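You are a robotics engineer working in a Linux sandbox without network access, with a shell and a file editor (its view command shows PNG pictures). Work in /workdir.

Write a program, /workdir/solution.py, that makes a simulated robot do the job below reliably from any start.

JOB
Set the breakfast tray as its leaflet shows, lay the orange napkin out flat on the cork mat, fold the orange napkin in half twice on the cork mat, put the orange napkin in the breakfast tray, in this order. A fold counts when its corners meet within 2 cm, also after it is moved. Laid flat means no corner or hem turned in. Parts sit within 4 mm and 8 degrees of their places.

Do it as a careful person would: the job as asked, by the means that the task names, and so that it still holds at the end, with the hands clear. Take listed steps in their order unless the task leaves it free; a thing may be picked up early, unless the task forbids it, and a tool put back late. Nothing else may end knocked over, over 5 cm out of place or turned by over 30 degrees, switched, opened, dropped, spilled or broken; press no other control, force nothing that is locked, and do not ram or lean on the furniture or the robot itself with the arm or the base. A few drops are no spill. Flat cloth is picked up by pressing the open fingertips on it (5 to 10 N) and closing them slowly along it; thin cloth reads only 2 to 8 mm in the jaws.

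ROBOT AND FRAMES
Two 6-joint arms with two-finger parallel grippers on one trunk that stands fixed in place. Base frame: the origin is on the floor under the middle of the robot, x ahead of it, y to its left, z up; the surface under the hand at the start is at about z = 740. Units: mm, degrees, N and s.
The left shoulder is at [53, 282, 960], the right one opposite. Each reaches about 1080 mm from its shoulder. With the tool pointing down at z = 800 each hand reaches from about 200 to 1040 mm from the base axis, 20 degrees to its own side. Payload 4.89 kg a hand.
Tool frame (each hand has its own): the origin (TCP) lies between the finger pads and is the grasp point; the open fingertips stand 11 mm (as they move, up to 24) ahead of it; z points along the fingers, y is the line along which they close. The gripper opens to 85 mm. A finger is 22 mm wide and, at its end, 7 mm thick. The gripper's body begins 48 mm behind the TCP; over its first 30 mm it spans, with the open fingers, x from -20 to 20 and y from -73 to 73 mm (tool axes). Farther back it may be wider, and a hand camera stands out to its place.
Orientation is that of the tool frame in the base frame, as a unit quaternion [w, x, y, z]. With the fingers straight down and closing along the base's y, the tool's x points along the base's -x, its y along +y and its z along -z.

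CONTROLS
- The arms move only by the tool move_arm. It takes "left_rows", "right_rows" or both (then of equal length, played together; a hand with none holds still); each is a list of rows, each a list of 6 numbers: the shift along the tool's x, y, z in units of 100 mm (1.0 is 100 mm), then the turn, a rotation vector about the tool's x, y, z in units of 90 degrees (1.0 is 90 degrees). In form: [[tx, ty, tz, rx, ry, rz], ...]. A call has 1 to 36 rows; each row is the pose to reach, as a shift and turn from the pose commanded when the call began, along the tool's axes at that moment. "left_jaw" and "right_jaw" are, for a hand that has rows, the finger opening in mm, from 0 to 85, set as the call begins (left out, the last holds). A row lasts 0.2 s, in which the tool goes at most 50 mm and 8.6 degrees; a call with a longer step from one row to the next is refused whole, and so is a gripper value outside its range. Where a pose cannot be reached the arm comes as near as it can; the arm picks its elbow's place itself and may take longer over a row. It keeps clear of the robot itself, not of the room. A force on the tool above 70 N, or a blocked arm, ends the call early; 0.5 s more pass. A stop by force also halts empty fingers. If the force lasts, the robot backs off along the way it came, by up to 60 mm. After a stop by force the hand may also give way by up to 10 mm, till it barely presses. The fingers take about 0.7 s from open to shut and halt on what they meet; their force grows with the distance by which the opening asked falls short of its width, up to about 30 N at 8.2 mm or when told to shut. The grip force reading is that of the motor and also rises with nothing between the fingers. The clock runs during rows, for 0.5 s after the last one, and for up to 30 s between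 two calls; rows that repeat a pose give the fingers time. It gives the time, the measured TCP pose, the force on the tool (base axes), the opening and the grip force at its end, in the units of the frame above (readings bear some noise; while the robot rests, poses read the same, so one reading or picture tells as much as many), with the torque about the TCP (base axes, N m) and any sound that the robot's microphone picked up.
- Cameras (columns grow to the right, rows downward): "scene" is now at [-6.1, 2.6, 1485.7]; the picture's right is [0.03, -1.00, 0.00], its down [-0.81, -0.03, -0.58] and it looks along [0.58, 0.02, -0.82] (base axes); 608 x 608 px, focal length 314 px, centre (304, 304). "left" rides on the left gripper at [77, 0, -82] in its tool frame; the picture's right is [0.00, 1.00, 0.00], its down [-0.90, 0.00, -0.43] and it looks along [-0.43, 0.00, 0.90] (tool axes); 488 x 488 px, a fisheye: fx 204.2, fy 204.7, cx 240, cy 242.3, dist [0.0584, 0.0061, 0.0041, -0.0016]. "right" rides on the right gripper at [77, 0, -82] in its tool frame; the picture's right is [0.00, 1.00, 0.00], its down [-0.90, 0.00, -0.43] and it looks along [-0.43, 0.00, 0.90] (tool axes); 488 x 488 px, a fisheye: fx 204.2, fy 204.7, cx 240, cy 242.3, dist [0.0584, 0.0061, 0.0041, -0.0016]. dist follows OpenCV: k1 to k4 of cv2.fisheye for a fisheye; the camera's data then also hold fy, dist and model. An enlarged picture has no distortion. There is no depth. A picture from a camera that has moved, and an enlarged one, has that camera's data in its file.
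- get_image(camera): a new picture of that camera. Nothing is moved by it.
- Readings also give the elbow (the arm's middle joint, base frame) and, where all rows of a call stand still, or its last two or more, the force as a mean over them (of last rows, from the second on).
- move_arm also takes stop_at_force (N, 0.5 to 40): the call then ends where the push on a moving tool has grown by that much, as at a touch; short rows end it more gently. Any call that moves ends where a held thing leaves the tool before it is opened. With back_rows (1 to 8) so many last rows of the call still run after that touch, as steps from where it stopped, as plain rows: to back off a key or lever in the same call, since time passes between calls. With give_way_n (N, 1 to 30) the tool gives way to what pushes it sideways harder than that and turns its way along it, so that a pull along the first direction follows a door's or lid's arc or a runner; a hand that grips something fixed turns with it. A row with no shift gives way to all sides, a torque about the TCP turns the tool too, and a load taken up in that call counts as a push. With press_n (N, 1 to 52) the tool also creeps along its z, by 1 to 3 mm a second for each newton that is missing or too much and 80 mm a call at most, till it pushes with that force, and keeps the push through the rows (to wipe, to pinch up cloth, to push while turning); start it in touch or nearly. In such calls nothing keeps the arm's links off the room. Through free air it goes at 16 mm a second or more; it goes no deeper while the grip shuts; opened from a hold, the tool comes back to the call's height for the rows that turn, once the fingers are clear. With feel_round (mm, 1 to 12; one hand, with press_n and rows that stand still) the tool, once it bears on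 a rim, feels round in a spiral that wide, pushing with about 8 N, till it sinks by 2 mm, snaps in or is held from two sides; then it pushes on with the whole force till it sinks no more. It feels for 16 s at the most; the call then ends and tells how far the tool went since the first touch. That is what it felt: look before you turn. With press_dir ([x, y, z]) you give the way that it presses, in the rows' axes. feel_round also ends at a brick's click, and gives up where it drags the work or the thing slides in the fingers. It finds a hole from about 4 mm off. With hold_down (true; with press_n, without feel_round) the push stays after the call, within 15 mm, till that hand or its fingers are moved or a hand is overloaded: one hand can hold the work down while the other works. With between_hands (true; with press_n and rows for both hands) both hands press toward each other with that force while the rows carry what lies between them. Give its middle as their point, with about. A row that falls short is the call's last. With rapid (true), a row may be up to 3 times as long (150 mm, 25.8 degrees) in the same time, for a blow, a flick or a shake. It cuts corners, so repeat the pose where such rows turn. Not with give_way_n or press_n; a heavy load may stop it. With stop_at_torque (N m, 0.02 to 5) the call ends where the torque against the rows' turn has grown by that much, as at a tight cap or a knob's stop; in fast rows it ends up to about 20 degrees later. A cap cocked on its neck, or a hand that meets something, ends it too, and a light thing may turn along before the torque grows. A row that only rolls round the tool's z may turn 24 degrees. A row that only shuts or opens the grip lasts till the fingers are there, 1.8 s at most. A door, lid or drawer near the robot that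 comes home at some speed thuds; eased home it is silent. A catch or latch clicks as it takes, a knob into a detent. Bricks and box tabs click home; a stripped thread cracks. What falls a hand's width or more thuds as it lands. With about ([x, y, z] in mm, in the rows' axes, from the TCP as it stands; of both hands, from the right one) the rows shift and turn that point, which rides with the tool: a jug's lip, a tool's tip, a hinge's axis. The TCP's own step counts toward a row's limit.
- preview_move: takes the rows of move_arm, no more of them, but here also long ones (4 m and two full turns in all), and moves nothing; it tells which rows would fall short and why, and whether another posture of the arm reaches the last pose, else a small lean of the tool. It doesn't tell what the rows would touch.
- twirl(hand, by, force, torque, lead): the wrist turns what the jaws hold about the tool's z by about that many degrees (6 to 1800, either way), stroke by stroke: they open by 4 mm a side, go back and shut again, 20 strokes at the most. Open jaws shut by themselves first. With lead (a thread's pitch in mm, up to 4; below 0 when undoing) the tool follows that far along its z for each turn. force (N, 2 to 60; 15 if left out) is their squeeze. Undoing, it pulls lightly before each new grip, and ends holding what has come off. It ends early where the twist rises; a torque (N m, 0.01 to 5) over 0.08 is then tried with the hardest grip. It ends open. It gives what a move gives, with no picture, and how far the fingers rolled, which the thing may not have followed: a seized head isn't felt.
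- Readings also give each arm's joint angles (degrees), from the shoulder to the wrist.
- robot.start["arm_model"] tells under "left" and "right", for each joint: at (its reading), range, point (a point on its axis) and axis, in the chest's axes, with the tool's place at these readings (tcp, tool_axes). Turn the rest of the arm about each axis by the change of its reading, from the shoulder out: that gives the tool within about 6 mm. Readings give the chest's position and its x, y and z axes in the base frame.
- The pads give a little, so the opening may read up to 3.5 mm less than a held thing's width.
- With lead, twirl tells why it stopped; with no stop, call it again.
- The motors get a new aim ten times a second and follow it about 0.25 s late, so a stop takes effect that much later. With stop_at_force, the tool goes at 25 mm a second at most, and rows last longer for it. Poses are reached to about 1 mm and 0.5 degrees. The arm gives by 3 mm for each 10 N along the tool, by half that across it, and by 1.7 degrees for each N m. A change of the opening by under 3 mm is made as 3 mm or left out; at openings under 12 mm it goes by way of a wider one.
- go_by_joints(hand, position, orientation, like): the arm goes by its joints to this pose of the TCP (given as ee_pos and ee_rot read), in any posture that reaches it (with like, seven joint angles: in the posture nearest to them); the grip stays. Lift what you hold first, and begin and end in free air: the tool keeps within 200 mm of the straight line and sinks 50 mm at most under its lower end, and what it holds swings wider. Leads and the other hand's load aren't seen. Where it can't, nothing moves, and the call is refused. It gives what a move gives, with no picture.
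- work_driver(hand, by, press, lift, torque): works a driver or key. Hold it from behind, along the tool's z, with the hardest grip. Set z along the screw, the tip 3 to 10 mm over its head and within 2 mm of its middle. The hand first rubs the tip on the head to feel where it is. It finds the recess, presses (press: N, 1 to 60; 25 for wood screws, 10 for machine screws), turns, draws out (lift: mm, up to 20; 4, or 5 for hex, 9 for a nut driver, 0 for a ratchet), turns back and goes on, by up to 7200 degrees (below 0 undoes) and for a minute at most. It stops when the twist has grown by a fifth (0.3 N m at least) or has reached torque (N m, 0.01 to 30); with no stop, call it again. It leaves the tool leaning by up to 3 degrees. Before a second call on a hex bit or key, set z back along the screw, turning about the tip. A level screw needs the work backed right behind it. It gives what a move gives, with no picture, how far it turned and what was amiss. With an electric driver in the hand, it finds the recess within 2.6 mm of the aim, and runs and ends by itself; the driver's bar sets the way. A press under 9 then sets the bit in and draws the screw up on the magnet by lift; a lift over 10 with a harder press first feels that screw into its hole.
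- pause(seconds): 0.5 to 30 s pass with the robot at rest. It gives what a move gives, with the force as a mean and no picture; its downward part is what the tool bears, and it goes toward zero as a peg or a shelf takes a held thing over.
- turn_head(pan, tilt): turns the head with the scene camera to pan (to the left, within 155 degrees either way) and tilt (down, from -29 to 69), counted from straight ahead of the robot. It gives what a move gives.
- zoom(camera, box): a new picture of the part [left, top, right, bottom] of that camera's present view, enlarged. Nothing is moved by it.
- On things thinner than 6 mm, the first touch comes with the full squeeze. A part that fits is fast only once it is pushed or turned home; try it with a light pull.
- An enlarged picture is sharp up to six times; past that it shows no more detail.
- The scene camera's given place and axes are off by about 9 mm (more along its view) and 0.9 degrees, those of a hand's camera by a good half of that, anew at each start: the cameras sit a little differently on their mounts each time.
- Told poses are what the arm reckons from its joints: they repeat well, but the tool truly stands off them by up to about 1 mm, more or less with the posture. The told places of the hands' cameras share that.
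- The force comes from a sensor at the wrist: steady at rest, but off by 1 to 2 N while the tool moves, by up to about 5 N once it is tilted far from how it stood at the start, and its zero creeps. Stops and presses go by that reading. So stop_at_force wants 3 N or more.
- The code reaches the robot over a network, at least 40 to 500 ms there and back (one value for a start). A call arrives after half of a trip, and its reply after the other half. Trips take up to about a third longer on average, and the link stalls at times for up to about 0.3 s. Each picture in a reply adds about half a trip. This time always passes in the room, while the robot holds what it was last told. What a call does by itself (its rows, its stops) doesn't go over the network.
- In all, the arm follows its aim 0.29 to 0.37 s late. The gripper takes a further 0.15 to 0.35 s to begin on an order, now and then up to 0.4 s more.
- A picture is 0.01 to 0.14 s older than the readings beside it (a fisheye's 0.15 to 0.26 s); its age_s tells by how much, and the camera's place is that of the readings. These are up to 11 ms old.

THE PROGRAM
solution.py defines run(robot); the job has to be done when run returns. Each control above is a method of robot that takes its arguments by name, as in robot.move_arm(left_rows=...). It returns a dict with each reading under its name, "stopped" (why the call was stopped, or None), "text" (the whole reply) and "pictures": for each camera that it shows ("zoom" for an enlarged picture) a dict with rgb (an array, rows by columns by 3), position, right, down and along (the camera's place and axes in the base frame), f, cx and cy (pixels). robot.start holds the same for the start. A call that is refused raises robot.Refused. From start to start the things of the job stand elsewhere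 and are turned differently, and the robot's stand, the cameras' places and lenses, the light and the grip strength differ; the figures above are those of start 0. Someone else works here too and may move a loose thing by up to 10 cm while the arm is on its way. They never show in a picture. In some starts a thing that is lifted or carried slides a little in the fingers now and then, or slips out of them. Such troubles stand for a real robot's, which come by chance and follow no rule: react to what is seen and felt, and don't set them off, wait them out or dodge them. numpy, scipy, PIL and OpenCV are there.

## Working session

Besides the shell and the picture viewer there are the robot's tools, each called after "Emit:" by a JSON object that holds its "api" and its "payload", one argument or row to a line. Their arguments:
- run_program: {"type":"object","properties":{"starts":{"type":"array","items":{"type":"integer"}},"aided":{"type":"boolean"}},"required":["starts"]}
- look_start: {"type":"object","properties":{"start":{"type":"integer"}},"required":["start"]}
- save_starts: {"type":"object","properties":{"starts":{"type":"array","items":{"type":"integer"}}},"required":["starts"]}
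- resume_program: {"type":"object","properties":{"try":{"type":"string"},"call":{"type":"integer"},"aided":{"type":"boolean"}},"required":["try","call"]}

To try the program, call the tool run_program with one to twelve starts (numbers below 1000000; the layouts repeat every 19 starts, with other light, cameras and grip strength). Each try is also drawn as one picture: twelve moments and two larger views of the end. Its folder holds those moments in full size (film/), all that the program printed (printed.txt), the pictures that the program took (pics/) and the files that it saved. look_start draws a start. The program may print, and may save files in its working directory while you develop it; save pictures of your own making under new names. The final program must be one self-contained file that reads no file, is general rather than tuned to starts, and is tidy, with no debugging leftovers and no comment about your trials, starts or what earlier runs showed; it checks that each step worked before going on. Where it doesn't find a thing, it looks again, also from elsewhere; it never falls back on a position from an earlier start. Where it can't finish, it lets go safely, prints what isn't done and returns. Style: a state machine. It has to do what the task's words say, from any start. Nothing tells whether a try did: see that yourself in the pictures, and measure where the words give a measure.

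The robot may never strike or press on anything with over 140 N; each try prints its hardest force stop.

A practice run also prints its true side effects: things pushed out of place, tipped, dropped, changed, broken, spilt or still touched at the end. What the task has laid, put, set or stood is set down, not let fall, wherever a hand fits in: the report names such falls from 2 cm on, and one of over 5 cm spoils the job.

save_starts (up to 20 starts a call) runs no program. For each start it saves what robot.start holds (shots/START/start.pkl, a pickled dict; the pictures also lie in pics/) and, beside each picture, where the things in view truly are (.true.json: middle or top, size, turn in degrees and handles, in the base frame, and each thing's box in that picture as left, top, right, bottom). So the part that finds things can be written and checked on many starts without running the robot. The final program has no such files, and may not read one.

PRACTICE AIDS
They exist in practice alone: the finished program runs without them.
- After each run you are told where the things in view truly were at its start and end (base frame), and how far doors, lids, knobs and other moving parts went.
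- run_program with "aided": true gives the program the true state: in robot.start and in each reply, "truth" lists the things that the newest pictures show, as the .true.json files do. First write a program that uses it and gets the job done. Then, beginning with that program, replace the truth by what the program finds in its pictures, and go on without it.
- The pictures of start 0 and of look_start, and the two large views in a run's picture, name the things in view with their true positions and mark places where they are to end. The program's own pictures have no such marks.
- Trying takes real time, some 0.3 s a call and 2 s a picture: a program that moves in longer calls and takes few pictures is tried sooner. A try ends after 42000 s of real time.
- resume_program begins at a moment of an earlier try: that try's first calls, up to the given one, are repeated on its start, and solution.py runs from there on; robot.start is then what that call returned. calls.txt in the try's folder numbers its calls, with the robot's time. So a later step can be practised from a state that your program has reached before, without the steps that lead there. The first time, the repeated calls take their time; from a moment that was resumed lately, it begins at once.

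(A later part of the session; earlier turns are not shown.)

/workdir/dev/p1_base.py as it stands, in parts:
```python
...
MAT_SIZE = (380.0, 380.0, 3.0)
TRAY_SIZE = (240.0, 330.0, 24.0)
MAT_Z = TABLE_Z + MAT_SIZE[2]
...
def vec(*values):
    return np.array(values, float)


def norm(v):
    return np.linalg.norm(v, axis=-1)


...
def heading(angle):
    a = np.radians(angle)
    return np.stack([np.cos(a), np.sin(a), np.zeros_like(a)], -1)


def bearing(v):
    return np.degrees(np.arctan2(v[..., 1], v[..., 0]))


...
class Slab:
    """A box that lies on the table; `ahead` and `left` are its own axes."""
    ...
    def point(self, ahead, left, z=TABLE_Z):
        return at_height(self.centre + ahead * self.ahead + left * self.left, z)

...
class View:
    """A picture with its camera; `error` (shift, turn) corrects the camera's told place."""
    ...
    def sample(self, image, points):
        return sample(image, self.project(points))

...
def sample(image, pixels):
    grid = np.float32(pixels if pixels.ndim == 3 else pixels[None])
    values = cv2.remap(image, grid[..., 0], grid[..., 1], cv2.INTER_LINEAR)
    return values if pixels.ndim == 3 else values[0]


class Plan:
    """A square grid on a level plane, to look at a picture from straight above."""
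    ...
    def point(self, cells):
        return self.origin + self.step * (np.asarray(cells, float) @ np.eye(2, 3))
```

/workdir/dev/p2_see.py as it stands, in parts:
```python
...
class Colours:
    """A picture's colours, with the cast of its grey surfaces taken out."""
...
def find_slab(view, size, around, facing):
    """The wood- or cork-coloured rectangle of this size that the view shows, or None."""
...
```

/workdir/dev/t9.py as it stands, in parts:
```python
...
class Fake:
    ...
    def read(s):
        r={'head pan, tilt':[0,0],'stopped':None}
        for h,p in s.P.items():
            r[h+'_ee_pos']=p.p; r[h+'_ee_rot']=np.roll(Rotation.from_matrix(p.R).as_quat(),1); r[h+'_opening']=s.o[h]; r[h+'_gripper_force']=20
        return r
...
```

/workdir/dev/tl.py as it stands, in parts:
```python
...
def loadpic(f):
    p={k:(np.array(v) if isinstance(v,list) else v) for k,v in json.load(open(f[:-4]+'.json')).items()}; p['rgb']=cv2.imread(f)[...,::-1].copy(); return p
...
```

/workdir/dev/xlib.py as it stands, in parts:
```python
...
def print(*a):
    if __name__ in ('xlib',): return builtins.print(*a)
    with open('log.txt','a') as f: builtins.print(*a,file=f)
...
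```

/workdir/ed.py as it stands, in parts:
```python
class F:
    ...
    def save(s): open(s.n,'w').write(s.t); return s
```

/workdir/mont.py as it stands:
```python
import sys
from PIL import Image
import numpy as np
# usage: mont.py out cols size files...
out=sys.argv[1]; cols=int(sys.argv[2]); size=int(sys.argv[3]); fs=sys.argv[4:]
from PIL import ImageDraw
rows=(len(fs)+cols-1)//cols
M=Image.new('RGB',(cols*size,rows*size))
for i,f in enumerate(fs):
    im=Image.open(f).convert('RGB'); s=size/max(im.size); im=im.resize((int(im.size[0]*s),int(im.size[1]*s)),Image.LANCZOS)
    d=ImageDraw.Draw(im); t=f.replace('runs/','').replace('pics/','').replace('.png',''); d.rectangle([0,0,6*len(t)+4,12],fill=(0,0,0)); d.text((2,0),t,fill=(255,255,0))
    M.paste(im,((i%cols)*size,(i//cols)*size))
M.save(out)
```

Emit:
{"api": "save_starts", "payload": {
  "starts": [1060,1061,1062,1063,1064,1065,1066,1067,1068,1069,1070,1071,1072,1073,1074,1075,1076,1077,1078,1079]
}}

```text
shots/1060: start.pkl, pics/000_scene.true.json, pics/000_right.true.json, pics/000_left.true.json
shots/1061: start.pkl, pics/000_scene.true.json, pics/000_right.true.json, pics/000_left.true.json
shots/1062: start.pkl, pics/000_scene.true.json, pics/000_right.true.json, pics/000_left.true.json
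shots/1063: start.pkl, pics/000_scene.true.json, pics/000_right.true.json, pics/000_left.true.json
shots/1064: start.pkl, pics/000_scene.true.json, pics/000_right.true.json, pics/000_left.true.json
shots/1065: start.pkl, pics/000_scene.true.json, pics/000_right.true.json, pics/000_left.true.json
shots/1066: start.pkl, pics/000_scene.true.json, pics/000_right.true.json, pics/000_left.true.json
shots/1067: start.pkl, pics/000_scene.true.json, pics/000_right.true.json, pics/000_left.true.json
shots/1068: start.pkl, pics/000_scene.true.json, pics/000_right.true.json, pics/000_left.true.json
shots/1069: start.pkl, pics/000_scene.true.json, pics/000_right.true.json, pics/000_left.true.json
shots/1070: start.pkl, pics/000_scene.true.json, pics/000_right.true.json, pics/000_left.true.json
shots/1071: start.pkl, pics/000_scene.true.json, pics/000_right.true.json, pics/000_left.true.json
shots/1072: start.pkl, pics/000_scene.true.json, pics/000_right.true.json, pics/000_left.true.json
shots/1073: start.pkl, pics/000_scene.true.json, pics/000_right.true.json, pics/000_left.true.json
shots/1074: start.pkl, pics/000_scene.true.json, pics/000_right.true.json, pics/000_left.true.json
shots/1075: start.pkl, pics/000_scene.true.json, pics/000_right.true.json, pics/000_left.true.json
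shots/1076: start.pkl, pics/000_scene.true.json, pics/000_right.true.json, pics/000_left.true.json
shots/1077: start.pkl, pics/000_scene.true.json, pics/000_right.true.json, pics/000_left.true.json
shots/1078: start.pkl, pics/000_scene.true.json, pics/000_right.true.json, pics/000_left.true.json
shots/1079: start.pkl, pics/000_scene.true.json, pics/000_right.true.json, pics/000_left.true.json
```

Emit:
{"api": "save_starts", "payload": {
  "starts": [1080,1081,1082,1083,1084,1085,1086,1087,1088,1089,1090,1091,1092,1093,1094,1095,1096,1097,1098,1099]
}}

```text
shots/1080: start.pkl, pics/000_scene.true.json, pics/000_right.true.json, pics/000_left.true.json
shots/1081: start.pkl, pics/000_scene.true.json, pics/000_right.true.json, pics/000_left.true.json
shots/1082: start.pkl, pics/000_scene.true.json, pics/000_right.true.json, pics/000_left.true.json
shots/1083: start.pkl, pics/000_scene.true.json, pics/000_right.true.json, pics/000_left.true.json
shots/1084: start.pkl, pics/000_scene.true.json, pics/000_right.true.json, pics/000_left.true.json
shots/1085: start.pkl, pics/000_scene.true.json, pics/000_right.true.json, pics/000_left.true.json
shots/1086: start.pkl, pics/000_scene.true.json, pics/000_right.true.json, pics/000_left.true.json
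shots/1087: start.pkl, pics/000_scene.true.json, pics/000_right.true.json, pics/000_left.true.json
shots/1088: start.pkl, pics/000_scene.true.json, pics/000_right.true.json, pics/000_left.true.json
shots/1089: start.pkl, pics/000_scene.true.json, pics/000_right.true.json, pics/000_left.true.json
shots/1090: start.pkl, pics/000_scene.true.json, pics/000_right.true.json, pics/000_left.true.json
shots/1091: start.pkl, pics/000_scene.true.json, pics/000_right.true.json, pics/000_left.true.json
shots/1092: start.pkl, pics/000_scene.true.json, pics/000_right.true.json, pics/000_left.true.json
shots/1093: start.pkl, pics/000_scene.true.json, pics/000_right.true.json, pics/000_left.true.json
shots/1094: start.pkl, pics/000_scene.true.json, pics/000_right.true.json, pics/000_left.true.json
shots/1095: start.pkl, pics/000_scene.true.json, pics/000_right.true.json, pics/000_left.true.json
shots/1096: start.pkl, pics/000_scene.true.json, pics/000_right.true.json, pics/000_left.true.json
shots/1097: start.pkl, pics/000_scene.true.json, pics/000_right.true.json, pics/000_left.true.json
shots/1098: start.pkl, pics/000_scene.true.json, pics/000_right.true.json, pics/000_left.true.json
shots/1099: start.pkl, pics/000_scene.true.json, pics/000_right.true.json, pics/000_left.true.json
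```

Emit:
{"api": "save_starts", "payload": {
  "starts": [500100,500101,500102,500103,500104,500105,500106,500107,500108,500109,500110,500111,500112,500113,500114,500115,500116,500117,500118,500119]
}}

```text
shots/500100: start.pkl, pics/000_scene.true.json, pics/000_right.true.json, pics/000_left.true.json
shots/500101: start.pkl, pics/000_scene.true.json, pics/000_right.true.json, pics/000_left.true.json
shots/500102: start.pkl, pics/000_scene.true.json, pics/000_right.true.json, pics/000_left.true.json
shots/500103: start.pkl, pics/000_scene.true.json, pics/000_right.true.json, pics/000_left.true.json
shots/500104: start.pkl, pics/000_scene.true.json, pics/000_right.true.json, pics/000_left.true.json
shots/500105: start.pkl, pics/000_scene.true.json, pics/000_right.true.json, pics/000_left.true.json
shots/500106: start.pkl, pics/000_scene.true.json, pics/000_right.true.json, pics/000_left.true.json
shots/500107: start.pkl, pics/000_scene.true.json, pics/000_right.true.json, pics/000_left.true.json
shots/500108: start.pkl, pics/000_scene.true.json, pics/000_right.true.json, pics/000_left.true.json
shots/500109: start.pkl, pics/000_scene.true.json, pics/000_right.true.json, pics/000_left.true.json
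shots/500110: start.pkl, pics/000_scene.true.json, pics/000_right.true.json, pics/000_left.true.json
shots/500111: start.pkl, pics/000_scene.true.json, pics/000_right.true.json, pics/000_left.true.json
shots/500112: start.pkl, pics/000_scene.true.json, pics/000_right.true.json, pics/000_left.true.json
shots/500113: start.pkl, pics/000_scene.true.json, pics/000_right.true.json, pics/000_left.true.json
shots/500114: start.pkl, pics/000_scene.true.json, pics/000_right.true.json, pics/000_left.true.json
shots/500115: start.pkl, pics/000_scene.true.json, pics/000_right.true.json, pics/000_left.true.json
shots/500116: start.pkl, pics/000_scene.true.json, pics/000_right.true.json, pics/000_left.true.json
shots/500117: start.pkl, pics/000_scene.true.json, pics/000_right.true.json, pics/000_left.true.json
shots/500118: start.pkl, pics/000_scene.true.json, pics/000_right.true.json, pics/000_left.true.json
shots/500119: start.pkl, pics/000_scene.true.json, pics/000_right.true.json, pics/000_left.true.json
```

Emit:
{"api": "save_starts", "payload": {
  "starts": [900200,900201,900202,900203,900204,900205,900206,900207,900208,900209,900210,900211,900212,900213,900214,900215,900216,900217,900218,900219]
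}}

```text
shots/900200: start.pkl, pics/000_scene.true.json, pics/000_right.true.json, pics/000_left.true.json
shots/900201: start.pkl, pics/000_scene.true.json, pics/000_right.true.json, pics/000_left.true.json
shots/900202: start.pkl, pics/000_scene.true.json, pics/000_right.true.json, pics/000_left.true.json
shots/900203: start.pkl, pics/000_scene.true.json, pics/000_right.true.json, pics/000_left.true.json
shots/900204: start.pkl, pics/000_scene.true.json, pics/000_right.true.json, pics/000_left.true.json
shots/900205: start.pkl, pics/000_scene.true.json, pics/000_right.true.json, pics/000_left.true.json
shots/900206: start.pkl, pics/000_scene.true.json, pics/000_right.true.json, pics/000_left.true.json
shots/900207: start.pkl, pics/000_scene.true.json, pics/000_right.true.json, pics/000_left.true.json
shots/900208: start.pkl, pics/000_scene.true.json, pics/000_right.true.json, pics/000_left.true.json
shots/900209: start.pkl, pics/000_scene.true.json, pics/000_right.true.json, pics/000_left.true.json
shots/900210: start.pkl, pics/000_scene.true.json, pics/000_right.true.json, pics/000_left.true.json
shots/900211: start.pkl, pics/000_scene.true.json, pics/000_right.true.json, pics/000_left.true.json
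shots/900212: start.pkl, pics/000_scene.true.json, pics/000_right.true.json, pics/000_left.true.json
shots/900213: start.pkl, pics/000_scene.true.json, pics/000_right.true.json, pics/000_left.true.json
shots/900214: start.pkl, pics/000_scene.true.json, pics/000_right.true.json, pics/000_left.true.json
shots/900215: start.pkl, pics/000_scene.true.json, pics/000_right.true.json, pics/000_left.true.json
shots/900216: start.pkl, pics/000_scene.true.json, pics/000_right.true.json, pics/000_left.true.json
shots/900217: start.pkl, pics/000_scene.true.json, pics/000_right.true.json, pics/000_left.true.json
shots/900218: start.pkl, pics/000_scene.true.json, pics/000_right.true.json, pics/000_left.true.json
shots/900219: start.pkl, pics/000_scene.true.json, pics/000_right.true.json, pics/000_left.true.json
```

```bash
cd /workdir; cat dev/tl.py; cat > dev/t24.py <<'E'
exec(open('/workdir/dev/tl.py').read())
import pickle,os
from collections import defaultdict
rows=defaultdict(list)
for s in sorted(map(int,os.listdir('shots'))):
    d=pickle.load(open(f'shots/{s}/start.pkl','rb')); p=d['pictures']['scene']
    T_=json.load(open(f'shots/{s}/pics/000_right.true.json')); T_=T_ if isinstance(T_,list) else T_.get('things',T_)
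    m=[t for t in T_ if t['name']=='cork mat']
    if 'head pan, tilt' not in d: print(s,s%19,'NOHEAD',np.round(p['position']),np.round(p['along'],2),round(p['f']),p['rgb'].shape,p.get('model'),list(d['pictures']))
    else: rows['pos'].append(p['position']); rows['f'].append([p['f']]); rows['head'].append(d['head pan, tilt']); rows['size'].append(p['rgb'].shape); rows['fish'].append(['dist' in p])
    for h in ('left','right'):
        q=d['pictures'][h]; rows['hand'].append([q['f'],*q['rgb'].shape,q['cx']])
    rows['chest'].append(d['chest position'])
for k,v in rows.items(): v=np.array(v,float); print(k,len(v),v.min(0),v.max(0))
E
python3 dev/t24.py
```

```text
import pickle,time,glob,json,sys,os
for f in sorted(glob.glob('/workdir/dev/p[1-8]_*.py')): exec(compile(open(f).read(),f,'exec'))
np.set_printoptions(precision=1, suppress=True, linewidth=200)
def T(truth,n,key='centre'): return next(t for t in truth if t['name']==n and key in t)
def loadpic(f):
    p={k:(np.array(v) if isinstance(v,list) else v) for k,v in json.load(open(f[:-4]+'.json')).items()}; p['rgb']=cv2.imread(f)[...,::-1].copy(); return p
def grid(ims,cols,out='/workdir/pics/m.png',size=None):
    if size: ims=[cv2.resize(i,(size,size*i.shape[0]//i.shape[1]),interpolation=cv2.INTER_AREA) for i in ims]
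    ims=list(ims)+[np.zeros_like(ims[0])]*(-len(ims)%cols)
    cv2.imwrite(out,np.vstack([np.hstack(ims[i:i+cols]) for i in range(0,len(ims),cols)])[...,::-1])
def pics_after(d,state):
    fs=sorted(glob.glob(d+'/pics/*.png')); fs=[f for f in fs if not os.path.basename(f).startswith('000')]
    L=open(d+'/log.txt').read().split('\n'); import re
    return [(fs[int(re.search(r'PIC(\d+)',L[i+1]).group(1))-1],L[i-1]) for i in range(len(L)-1) if L[i]=='STATE '+state and 'PIC' in L[i+1]]
130 16 NOHEAD [ 215.  872. 2013.] [ 0.3 -0.6 -0.7] 835 (608, 608, 3) None ['scene', 'right', 'left']
1010 3 NOHEAD [ 264. 1008. 1983.] [ 0.2 -0.7 -0.7] 835 (608, 608, 3) None ['scene', 'right', 'left']
500107 8 NOHEAD [  36.  892. 2014.] [ 0.3 -0.6 -0.7] 835 (608, 608, 3) None ['scene', 'right', 'left']
pos 159 [ -24.4  -57.7 1470.7] [  12.8   10.4 1517.4]
f 159 [227.] [316.]
head 159 [-39.1  34.5] [ 6.2 66.5]
size 159 [608. 608.   3.] [608. 608.   3.]
fish 159 [0.] [0.]
hand 324 [204.2 488.  488.    3.  240. ] [204.2 488.  488.    3.  240. ]
chest 162 [ -0.2  -0.3 959.7] [  0.3   0.3 960.3]
```

```bash
cd /workdir; cat > dev/sh.py <<'E'
exec(open('/workdir/dev/tl.py').read())
import pickle,os
def shots():
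    for s in sorted(map(int,os.listdir('/workdir/shots'))):
        d=pickle.load(open(f'/workdir/shots/{s}/start.pkl','rb')); A=[]
        for c in ('scene','left','right'):
            T_=json.load(open(f'/workdir/shots/{s}/pics/000_{c}.true.json')); A+=T_ if isinstance(T_,list) else T_.get('things',T_)
        m=next(t for t in A if t['name']=='cork mat'); p=m.get('top',m.get('centre')); yaw=-45. if p[1]<-400 else 0.
        mat=Slab(MAT_SIZE,p[0],p[1],yaw); tray=Slab(TRAY_SIZE,*mat.point(25,-385)[:2],yaw)
        yield s,d,A,mat,tray
E
cat > dev/t25.py <<'E'
exec(open('/workdir/dev/sh.py').read())
R=[]
for s,d,A,mat,tray in shots():
    fac=bearing(vec(*d['left_ee_pos'])+vec(*d['right_ee_pos']))
    r=[s,s%19,fac,d.get('head pan, tilt',[np.nan])[0],mat.yaw,bearing(mat.centre)]
    for c in ('scene','left','right'):
        v=View(d['pictures'][c])
        pts=np.array([mat.point(a,b) for a in (-210,-205,205,215,225) for b in range(-180,300,15)]+[mat.point(a,b) for a in range(-200,-60,10) for b in range(210,330,10)])
        col=v.sample(np.float32(v.rgb),pts); col=col[col.mean(1)>70]
        g=np.median(col/col.mean(1,keepdims=True),0) if len(col)>20 else vec(np.nan,np.nan,np.nan)
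        f=find_slab(v,MAT_SIZE,700*heading(fac),fac)
        r+=[g[0],g[1],g[2],-1 if f is None else norm(f.centre-mat.centre)]
    R.append(r)
R=np.array(R); np.save('dev/t25.npy',R)
np.set_printoptions(precision=2)
for L in range(19):
    q=R[R[:,1]==L]; print(L,len(q),'fac',q[:,2].min().round(),q[:,2].max().round(),'pan',np.nanmin(q[:,3]),np.nanmax(q[:,3]),'matb',np.unique(q[:,5].round()),np.unique(q[:,4]),'found',[(int(((q[:,k]>=0)&(q[:,k]<40)).sum()),int((q[:,k]>=40).sum())) for k in (9,13,17)])
for k in (6,10,14): print(np.nanpercentile(R[:,k]/R[:,k+2],[0,2,10,50,90,98,100]),np.nanpercentile(R[:,k+1],[0,2,50,98,100]))
for k in (10,14): o=np.argsort(-R[:,k]/R[:,k+2]); print(R[o[:6],0].astype(int),(R[:,k]/R[:,k+2])[o[:6]],R[o[-4:],0].astype(int))
E
python3 dev/t25.py
```

```text
0 9 fac -6.0 4.0 pan -0.9 1.9 matb [9.] [0.] found [(9, 0), (9, 0), (9, 0)]
1 9 fac -7.0 3.0 pan -0.1 2.1 matb [15.] [0.] found [(9, 0), (9, 0), (9, 0)]
2 8 fac -26.0 -19.0 pan -13.3 -10.5 matb [-2.] [0.] found [(8, 0), (8, 0), (8, 0)]
3 8 fac -8.0 3.0 pan -3.3 -1.6 matb [10.] [0.] found [(8, 0), (8, 0), (8, 0)]
4 8 fac -10.0 -2.0 pan 1.2 3.5 matb [11.] [0.] found [(8, 0), (8, 0), (8, 0)]
5 8 fac -18.0 -9.0 pan -6.9 -4.6 matb [2.] [0.] found [(8, 0), (8, 0), (8, 0)]
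6 8 fac -3.0 5.0 pan -0.3 2.4 matb [9.] [0.] found [(8, 0), (8, 0), (8, 0)]
7 8 fac -16.0 -5.0 pan -7.9 -4.8 matb [2.] [0.] found [(6, 2), (8, 0), (8, 0)]
8 8 fac -4.0 1.0 pan 1.5 3.3 matb [11.] [0.] found [(7, 0), (8, 0), (8, 0)]
9 8 fac -16.0 0.0 pan -3.4 -1.0 matb [5.] [0.] found [(8, 0), (8, 0), (4, 0)]
10 8 fac -9.0 4.0 pan -0.5 2.4 matb [15.] [0.] found [(8, 0), (6, 0), (7, 0)]
11 8 fac -6.0 9.0 pan 1.8 6.2 matb [12.] [0.] found [(7, 1), (8, 0), (8, 0)]
12 9 fac -7.0 5.0 pan -1.1 1.4 matb [9.] [0.] found [(9, 0), (9, 0), (5, 0)]
13 9 fac -10.0 4.0 pan -3.0 0.8 matb [9.] [0.] found [(9, 0), (9, 0), (7, 0)]
14 9 fac -56.0 -48.0 pan -39.1 -31.5 matb [-36.] [-45.] found [(9, 0), (9, 0), (0, 0)]
15 10 fac -22.0 -16.0 pan -13.2 -10.1 matb [-2.] [0.] found [(10, 0), (10, 0), (9, 0)]
16 10 fac -11.0 -2.0 pan -3.5 -1.0 matb [5.] [0.] found [(10, 0), (10, 0), (8, 0)]
17 8 fac -14.0 -4.0 pan -5.4 -3.0 matb [6.] [0.] found [(7, 1), (8, 0), (8, 0)]
18 9 fac -9.0 0.0 pan -0.9 1.2 matb [10.] [0.] found [(9, 0), (9, 0), (9, 0)]
[0.91 0.94 1.01 1.1  1.2  1.26 1.3 ] [1.   1.01 1.02 1.04 1.04]
[0.91 0.96 1.02 1.1  1.2  1.28 1.3 ] [0.99 1.   1.02 1.03 1.04]
[0.92 0.99 1.01 1.09 1.17 1.24 1.32] [1.   1.   1.02 1.04 1.04]
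[500117 500116 500111   1017   1097 500100] [1.3  1.3  1.29 1.29 1.26 1.24] [  1050   1067 900206   1069]
[   129   1017 500100   1042      2 900201] [1.32 1.29 1.27 1.24 1.22 1.2 ] [  1014   1056 500115   1094]
```

```bash
cd /workdir && cat > dev/t26.py <<'E'
exec(open('/workdir/dev/sh.py').read())
def cast_of(rgb,tols):
    px=cv2.blur(np.float32(rgb),(3,3))[::3,::3].reshape(-1,3); px=px[(px.max(1)>60)&(px.max(1)<245)]; cast=np.ones(3,np.float32)
    for t in tols:
        q=px/cast; g=px[np.ptp(q,axis=1)<t*q.max(1)]
        cast=np.median(g/g.mean(1,keepdims=True),0)
    return cast
R=[]
for s,d,A,mat,tray in shots():
    for c in ('left','right'):
        p=dict(d['pictures'][c]); v=View(p)
        pts=np.array([mat.point(a,b) for a in (-210,-205,205,215,225) for b in range(-180,300,15)]+[mat.point(a,b) for a in range(-200,-60,10) for b in range(210,330,10)])
        col=v.sample(np.float32(v.rgb),pts); col=col[col.mean(1)>70]; g=np.median(col/col.mean(1,keepdims=True),0)
        r=[s,c=='right']
        for tols in ((0.22,),(0.3,0.22,0.22),(0.3,0.22,0.15,0.1)):
            k=cast_of(p['rgb'],tols); r+=[(k[0]/k[2])/(g[0]/g[2]),k[1]/g[1]]
        for mode in (0,1):
            q=dict(p)
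            if mode: q['rgb']=p['rgb']/cast_of(p['rgb'],(0.3,0.22,0.22))
            C=Colours(q['rgb']); hue=(C.hue+60)%360-60
            mp=np.array([mat.point(a,b,MAT_Z) for a in range(-170,171,10) for b in range(-120,171,10)]); ok=v.sample(C.value,mp)>70
            r+=[np.percentile(v.sample(hue,mp)[ok],5) if ok.sum()>100 else np.nan]
            n=next(t for t in A if t['name']=='orange napkin'); np_=Plan(vec(*n['centre']),20,3).points.reshape(-1,3); ok=(v.sample(C.value,np_)>50)&(v.sample(C.saturation,np_)>.4)
            r+=[np.percentile(v.sample(hue,np_)[ok],70) if ok.sum()>150 and c=='left' else np.nan]
            r+=[np.percentile(v.sample(C.saturation,pts)[v.sample(C.value,pts)>70],60)]
        R.append(r)
R=np.array(R); np.set_printoptions(precision=3)
for k,n in enumerate('rb1 g1 rb2 g2 rb3 g3 mat0 nap0 tab0 mat1 nap1 tab1'.split()): print(n,np.nanpercentile(R[:,k+2],[0,2,10,50,90,98,100]),R[np.nanargmin(R[:,k+2]),:2],R[np.nanargmax(R[:,k+2]),:2])
print(R[R[:,0]==129])
for run in ('058_start129','058_start121','058_start125'):
    for f in sorted(glob.glob(f'runs/{run}/pics/*.png'))[:14]:
        p=loadpic(f); k=cast_of(p['rgb'],(0.3,0.22,0.22)); print(os.path.basename(f)[:-4],'%.2f'%(k[0]/k[2]),end='; ')
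    print()
E
python3 dev/t26.py
```

```text
rb1 [0.688 0.974 1.015 1.05  1.084 1.105 1.162] [129.   1.] [500109.      0.]
g1 [0.993 0.997 1.    1.005 1.007 1.009 1.01 ] [1. 1.] [900219.      0.]
rb2 [0.996 1.007 1.025 1.057 1.09  1.11  1.172] [1074.    0.] [500109.      0.]
g2 [0.994 0.998 1.001 1.005 1.008 1.01  1.01 ] [1. 1.] [1092.    1.]
rb3 [0.996 1.007 1.024 1.057 1.09  1.112 1.168] [1074.    0.] [500109.      0.]
g3 [0.993 0.998 1.001 1.005 1.008 1.01  1.012] [1. 1.] [900219.      0.]
mat0 [-2.223 30.602 31.169 32.079 33.176 33.725 54.341] [14.  1.] [500109.      0.]
nap0 [13.14  13.927 14.688 16.279 17.96  19.149 20.454] [1009.    0.] [1097.    0.]
tab0 [0.012 0.016 0.028 0.057 0.086 0.105 0.316] [1074.    1.] [129.   1.]
mat1 [25.448 30.671 31.203 32.098 33.175 33.666 54.444] [14.  1.] [500109.      0.]
nap1 [13.128 13.915 14.557 16.276 17.952 19.128 19.472] [1009.    0.] [1035.    0.]
tab1 [0.012 0.021 0.031 0.062 0.092 0.107 0.15 ] [1074.    1.] [500109.      0.]
[[129.      0.      1.041   1.003   1.069   1.005   1.067   1.005  31.718  17.21    0.043  31.796  17.077   0.068]
 [129.      1.      0.688   1.006   1.107   1.004   1.107   1.005  26.503     nan   0.316  32.236     nan   0.101]]
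000_left 1.25; 000_right 1.46; 000_scene 1.20; 003_scene 1.20; 005_right 1.41; 008_right 1.42; 010_right 1.41; 013_right 1.41; 015_right 1.41; 018_right 1.42; 020_right 1.42; 023_right 1.41; 
000_left 1.16; 000_right 1.14; 000_scene 1.05; 004_scene 1.05; 006_right 1.11; 007_zoom 1.11; 009_zoom 1.05; 012_left 1.15; 013_zoom 1.13; 016_zoom 1.11; 017_zoom 1.11; 020_zoom 1.12; 021_zoom 1.12; 024_zoom 1.12; 
000_left 1.27; 000_right 1.29; 000_scene 1.25; 004_scene 1.27; 006_right 1.24; 008_zoom 1.25; 009_zoom 1.27; 012_left 1.20; 013_zoom 1.21; 016_zoom 1.16; 017_zoom 1.29; 020_zoom 1.24; 021_zoom 1.28; 024_zoom 1.24; 
```

```bash
cd /workdir && ./story 058; python3 f2.py 058
```

```text
058_start121   [287 642.2s r1173 (.22) s P P P choose tell_salt pick carry seat!S check P choose find INS heap(.24) draw(.27) draw(.35) X(.48) X(.73) INS(.73) sides(.66) spread!S(.62) slide_back(.99) INS fold_once{5,12}(.49) check_strip{296}(.52) scoop_end(.51) fold_twice{11}(.26) check_tray serve(.26) check_served{11}
058_start122   [425 931.8s r1769 (.22) s P choose pick start_over searchs choose look_at_suspect lay_out!S!S choose look_at_suspect s choose look_at_suspect choose look_at_suspect s choose pick choose look_at_suspect stand_up!S!S choose look_at_suspect check_egg P s P S choose pick carry seat!S!S check choose find INS heap(.25) draw(.32) draw(.46) X(.33) X(.64) INS(.65) sides(.59) spread!S(.53) slide_back(.82) INS sides(.74) spread!S(.54) slide_back(.82) INS sides(.75) spread!S(.54) slide_back(.82) INS sides(.74) spread!S(.63) slide_back(.96) INS fold_once{4,8}(.47) check_strip{290}(.49) scoop_end(.48) fold_twice{12}(.26) check_tray serve(.27) check_served{19}
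058_start123   [287 569.0s r1091 (.19) s P P P choose tell_salt pick choose look_at_suspect s S P choose find INS heap(.2) draw(.36) draw(.47) X(.59) X(.66) INS(.68) sides(.6) spread!S(.66) slide_back(.98) INS fold_once{2,16}(.49) check_strip{297}(.51) scoop_end(.5) fold_twice{9}(.26) check_tray serve(.26) check_served{14}
058_start124   [297 587.5s r1259 (.17) s choose pick carry seat!S!S check choose pick carry seat!S check P S choose pick carry seat!S!S check choose find INS heap(.18) draw(.22) draw(.35) draw(.35) X(.49) X(.73) INS(.74) sides(.67) spread!S(.62) slide_back(.98) INS fold_once{2,3}(.49) check_strip{294} sweep_end(.47) fold_twice{16}(.27) check_tray serve(.27) check_served{14}
058_start125   [295 719.8s r1397 (.2) s P choose pick carry seat!S check P S P choose find INS heap(.18) draw(.18) draw(.47) X(.37) X(.67) INS(.72) sides(.69) spread!S(.59) slide_back(.94) INS sides(.88) spread!S(.61) slide_back(.96) INS fold_once{7,28}(.45) check_strip{292}(.5) scoop_end(.49) fold_twice{13}(.27) check_tray serve(.25) check_served{12}
058_start126   [422 991.3s r2984 (.27) s choose look_at_suspect P P P S P choose find INS heap(.26) draw(.35) draw(.28) X(.38) X(.34) lay_across(.44) X(.51) next_edge regroup(.51) draw(.33) draw(.35) lay_across!L(.31) regroup(.31) draw(.42) X(.33) X(.27) X(.27) X(.61) INS(.62) sides(.58) spread!S(.64) slide_back(.95) INS fold_once{5,14}(.48) check_strip{290}(.5) scoop_end(.49) fold_twice{12}(.26) check_tray serve(.26) check_served{14}
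058_start127   [369 778.5s r1900 (.18) s P P P S P choose find INS heap(.17) draw(.29) draw(.37) X(.51) INS(.52) draw(.34) X(.29) X(.31) X(.31) lay_across!L(.38) regroup(.38) draw(.39) X(.5) next_edge regroup draw(.37) X(.64) INS(.66) sides(.61) spread!S(.67) slide_back(.97) INS fold_once{3,30}(.48) check_strip{291}(.51) scoop_end(.51) fold_twice{44}(.26) check_tray serve(.26) check_served{42}
058_start128   [259 532.7s r986 (.2) s choose pick carry seat!S check choose pick carry seat!S check P S choose pick carry seat!S check choose find INS heap(.18) draw(.3) draw(.41) X(.64) INS(.66) sides(.64) spread!S(.63) slide_back(.96) INS fold_once{1,14}(.49) check_strip{296}(.5) scoop_end(.49) fold_twice{27}(.27) check_tray serve(.26) check_served{21}
058_start129   [20 40.0s r31 (.19)raise Stuck("could not " + what)<run_path>.Stuck: could not find the trayraise Stuck("could not " + what)<run_path>.Stuck: could not find the tray
21 check_strip (44,74,6) (4,-1,10) (-279,-5,-8) (-291,-8,-8) 
21 fold_twice  (44,74,6) (4,0,8) (1,3,16) (4,0,16) max 11/4
21 check_served (-52,-281,8) (1,2,10) (-2,0,20) (-4,-3,18) max 11/7
22 check_strip (42,51,0) (1,4,2) (-287,2,-4) (-289,-3,-8) 
22 fold_twice  (42,51,0) (3,4,0) (-6,6,8) (-5,2,10) max 12/9
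22 check_served (-35,-266,4) (-2,2,4) (3,-16,6) (7,-13,10) max 19/19
23 check_strip (50,75,0) (-2,1,0) (-297,1,2) (-292,-4,-12) 
23 fold_twice  (50,75,0) (0,0,2) (-4,6,2) (-7,0,6) max 9/7
23 check_served (-16,-242,4) (2,-1,4) (-2,-8,6) (1,-13,8) max 14/13
24 check_strip (142,74,0) (1,1,2) (-290,0,2) (-293,0,0) 
24 fold_twice  (141,74,0) (1,1,2) (5,4,14) (-3,3,16) max 16/8
24 check_served (-2,-243,4) (0,-1,4) (2,3,10) (-3,-2,18) max 14/7
25 check_strip (50,66,0) (-9,-12,24) (-287,5,-2) (-292,-1,-2) 
25 fold_twice  (50,66,0) (4,4,4) (-4,9,8) (-2,6,8) max 13/10
25 check_served (-17,-255,4) (-1,2,4) (-8,-5,10) (-7,-6,10) max 12/10
26 check_strip (45,72,4) (-1,-2,8) (-290,0,-2) (-288,0,-16) 
26 fold_twice  (45,73,2) (-1,-3,2) (-4,8,0) (-2,7,8) max 12/11
26 check_served (-33,-256,8) (4,-4,6) (-2,-12,4) (1,-13,12) max 14/13
27 check_strip (43,76,0) (1,1,4) (-290,-5,10) (-285,-12,-20) 
27 fold_twice  (43,76,0) (3,1,0) (7,4,0) (-8,-20,34) max 44/28
27 check_served (-27,-272,4) (0,4,4) (-2,5,4) (12,-19,36) max 42/28
28 check_strip (47,75,0) (-1,1,0) (-296,1,-2) (-293,-4,-14) 
28 fold_twice  (47,75,0) (-1,1,2) (-13,-13,2) (-6,-2,26) max 27/19
28 check_served (-35,-254,4) (1,-1,4) (-1,-8,6) (6,-15,16) max 21/16Traceback (most recent call last):
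  File "/workdir/sm.py", line 5, in <module>
    for l in open(d+'/log.txt'):
             ~~~~^^^^^^^^^^^^^^
FileNotFoundError: [Errno 2] No such file or directory: 'runs/058_start130/log.txt'
Traceback (most recent call last):
  File "/workdir/f2.py", line 4, in <module>
    L=open(d+'/log.txt').read().split('\n'); st=''; nap=None
      ~~~~^^^^^^^^^^^^^^
FileNotFoundError: [Errno 2] No such file or directory: 'runs/058_start130/log.txt'
```

View /workdir/pics/m.png

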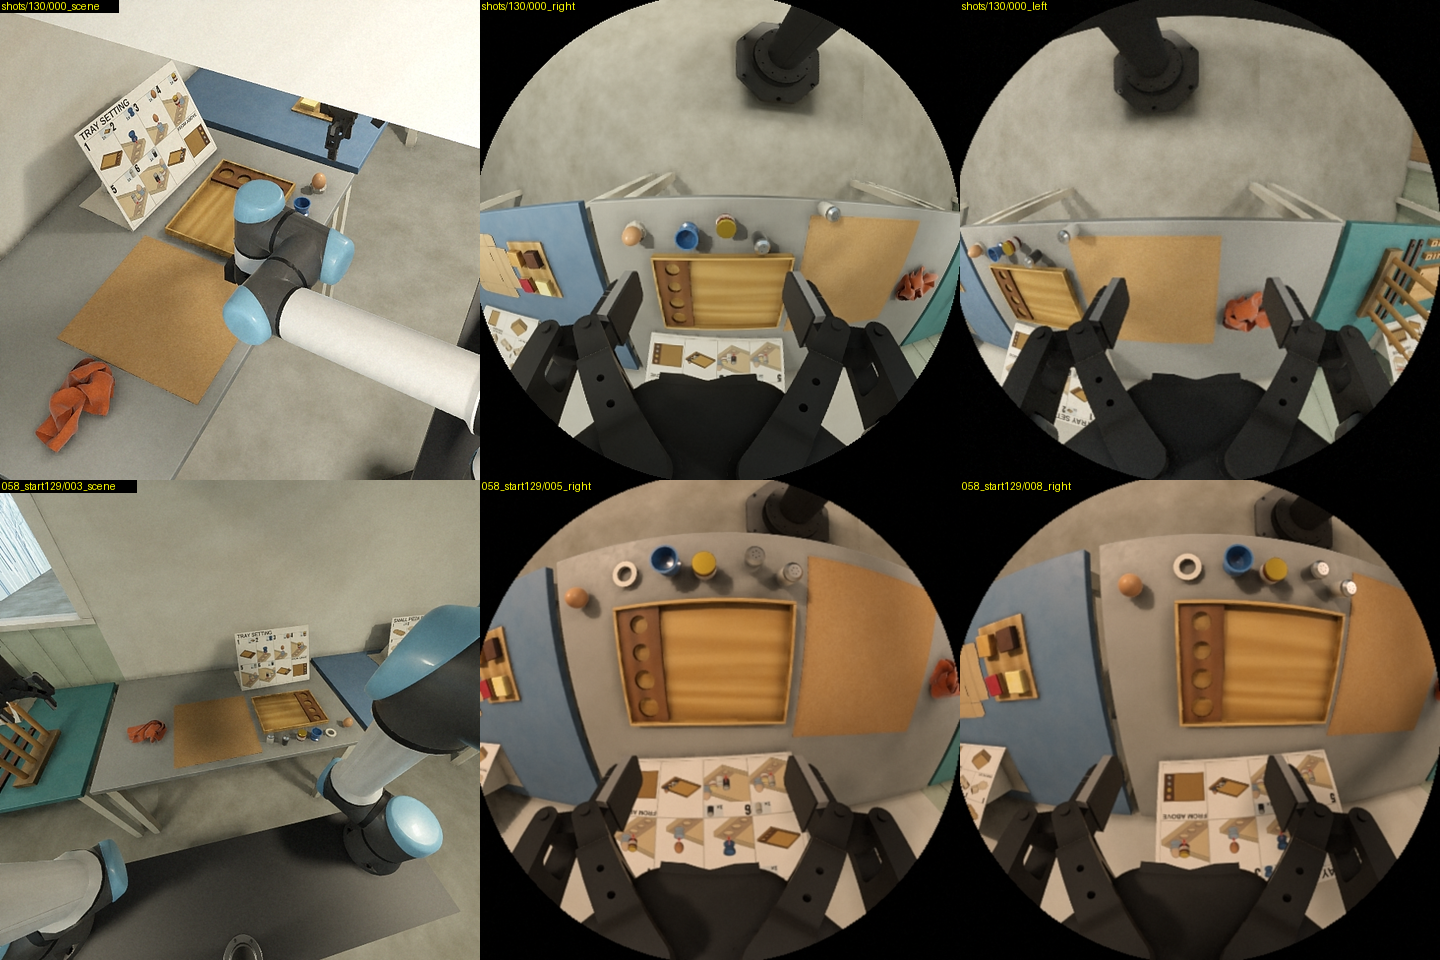

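```bash
cd /workdir && mv runs/058_start130 runs/x058_130; mv runs/058_start129 runs/x058_129; ./story 058 | tail -2; python3 f2.py 058 | tail -6; cat f2.py
```

```text
058_start131   [279 540.3s r1042 (.22) s P s choose look_at_suspect check_egg P P choose tell_salt pick carry seat!S check P choose find INS heap(.23) draw(.28) draw(.36) X(.58) INS(.58) sides(.54) spread!S(.61) slide_back(.96) INS fold_once{4,12}(.49) check_strip{294}(.51) scoop_end(.5) fold_twice{9}(.27) check_tray serve(.25) check_served{10}
058_start132   [363 741.2s r1598 (.2) s P P P S P choose find INS heap(.2) draw(.24) draw(.26) draw(.27) draw(.27) draw(.38) X(.67) X(.72) INS(.73) sides(.67) spread!S(.62) slide_back(.97) INS sides(.89) spread!S(.66) slide_back(.97) INS sides(.88) spread!S(.65) slide_back(.97) INS fold_once{19,23}(.49) check_strip{292}(.5) scoop_end(.49) fold_twice{26}(.27) check_tray serve(.26) check_served{24}
31 check_strip (45,77,0) (3,-3,0) (-291,-2,-6) (-290,-7,-16) 
31 fold_twice  (45,77,0) (4,-3,0) (1,4,0) (0,1,8) max 9/8
31 check_served (-18,-247,4) (4,-1,4) (-1,-4,4) (0,-7,10) max 10/7
32 check_strip (31,15,10) (14,20,10) (-278,16,2) (-275,17,-18) 
32 fold_twice  (37,18,4) (16,16,2) (15,20,2) (15,20,12) max 26/25
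32 check_served (-41,-297,6) (-12,14,4) (-18,16,4) (-19,12,10) max 24/24
import glob,re,sys,json,pickle,numpy as np,subprocess
fs=[]
for d in sorted(glob.glob('runs/%s_*'%sys.argv[1])):
    L=open(d+'/log.txt').read().split('\n'); st=''; nap=None
    if not any('STATE fold_twice' in l for l in L): continue
    m=pickle.load(open(d+'/cal.pkl','rb'))[1]; a=np.radians(m[2]); R=np.array([[np.cos(a),np.sin(a),0],[-np.sin(a),np.cos(a),0],[0,0,1]]); order=None
    def show(tag):
        c=(nap-[m[0],m[1],744])@R.T; c=c[order]; D=np.linalg.norm(c[:,None]-c[None],axis=2).max(); D2=np.linalg.norm((c[:,None]-c[None])[...,:2],axis=2).max()
        print(d[-2:],tag.ljust(11),*['(%d,%d,%d)'%tuple(np.round(p-([c[0,0],c[0,1],0] if i else 0))) for i,p in enumerate(c)],'max %.0f/%.0f'%(D,D2) if D<99 else '')
    for i,l in enumerate(L+['STATE end']):
        if l.startswith('STATE'):
            if st in('check_strip','fold_twice','check_served') or (len(sys.argv)>2 and st in('scoop_end','sweep_end')): show(st)
            st=l.split()[1]
            if st=='fold_once':
                c=(nap-[m[0],m[1],744])@R.T; order=[np.argmax(c[:,0]*p+c[:,1]*q) for p,q in ((1,-1),(1,1),(-1,1),(-1,-1))]
        elif l.startswith('     nap'): nap=np.array(json.loads(l[9:l.rindex(']')+1]))+.5
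        elif '-> cloth' in l and st in('check_strip','fold_twice','check_served'):
            n=int(l.split()[2]); fs+=sum([glob.glob('%s/c%02d?.jpg'%(d,k)) for k in ({'check_strip':[n],'fold_twice':[n-2,n-1,n,n+1],'check_served':[n]}[st])],[])
subprocess.run(['python3','mont.py','pics/m.png','6','250']+fs)
```

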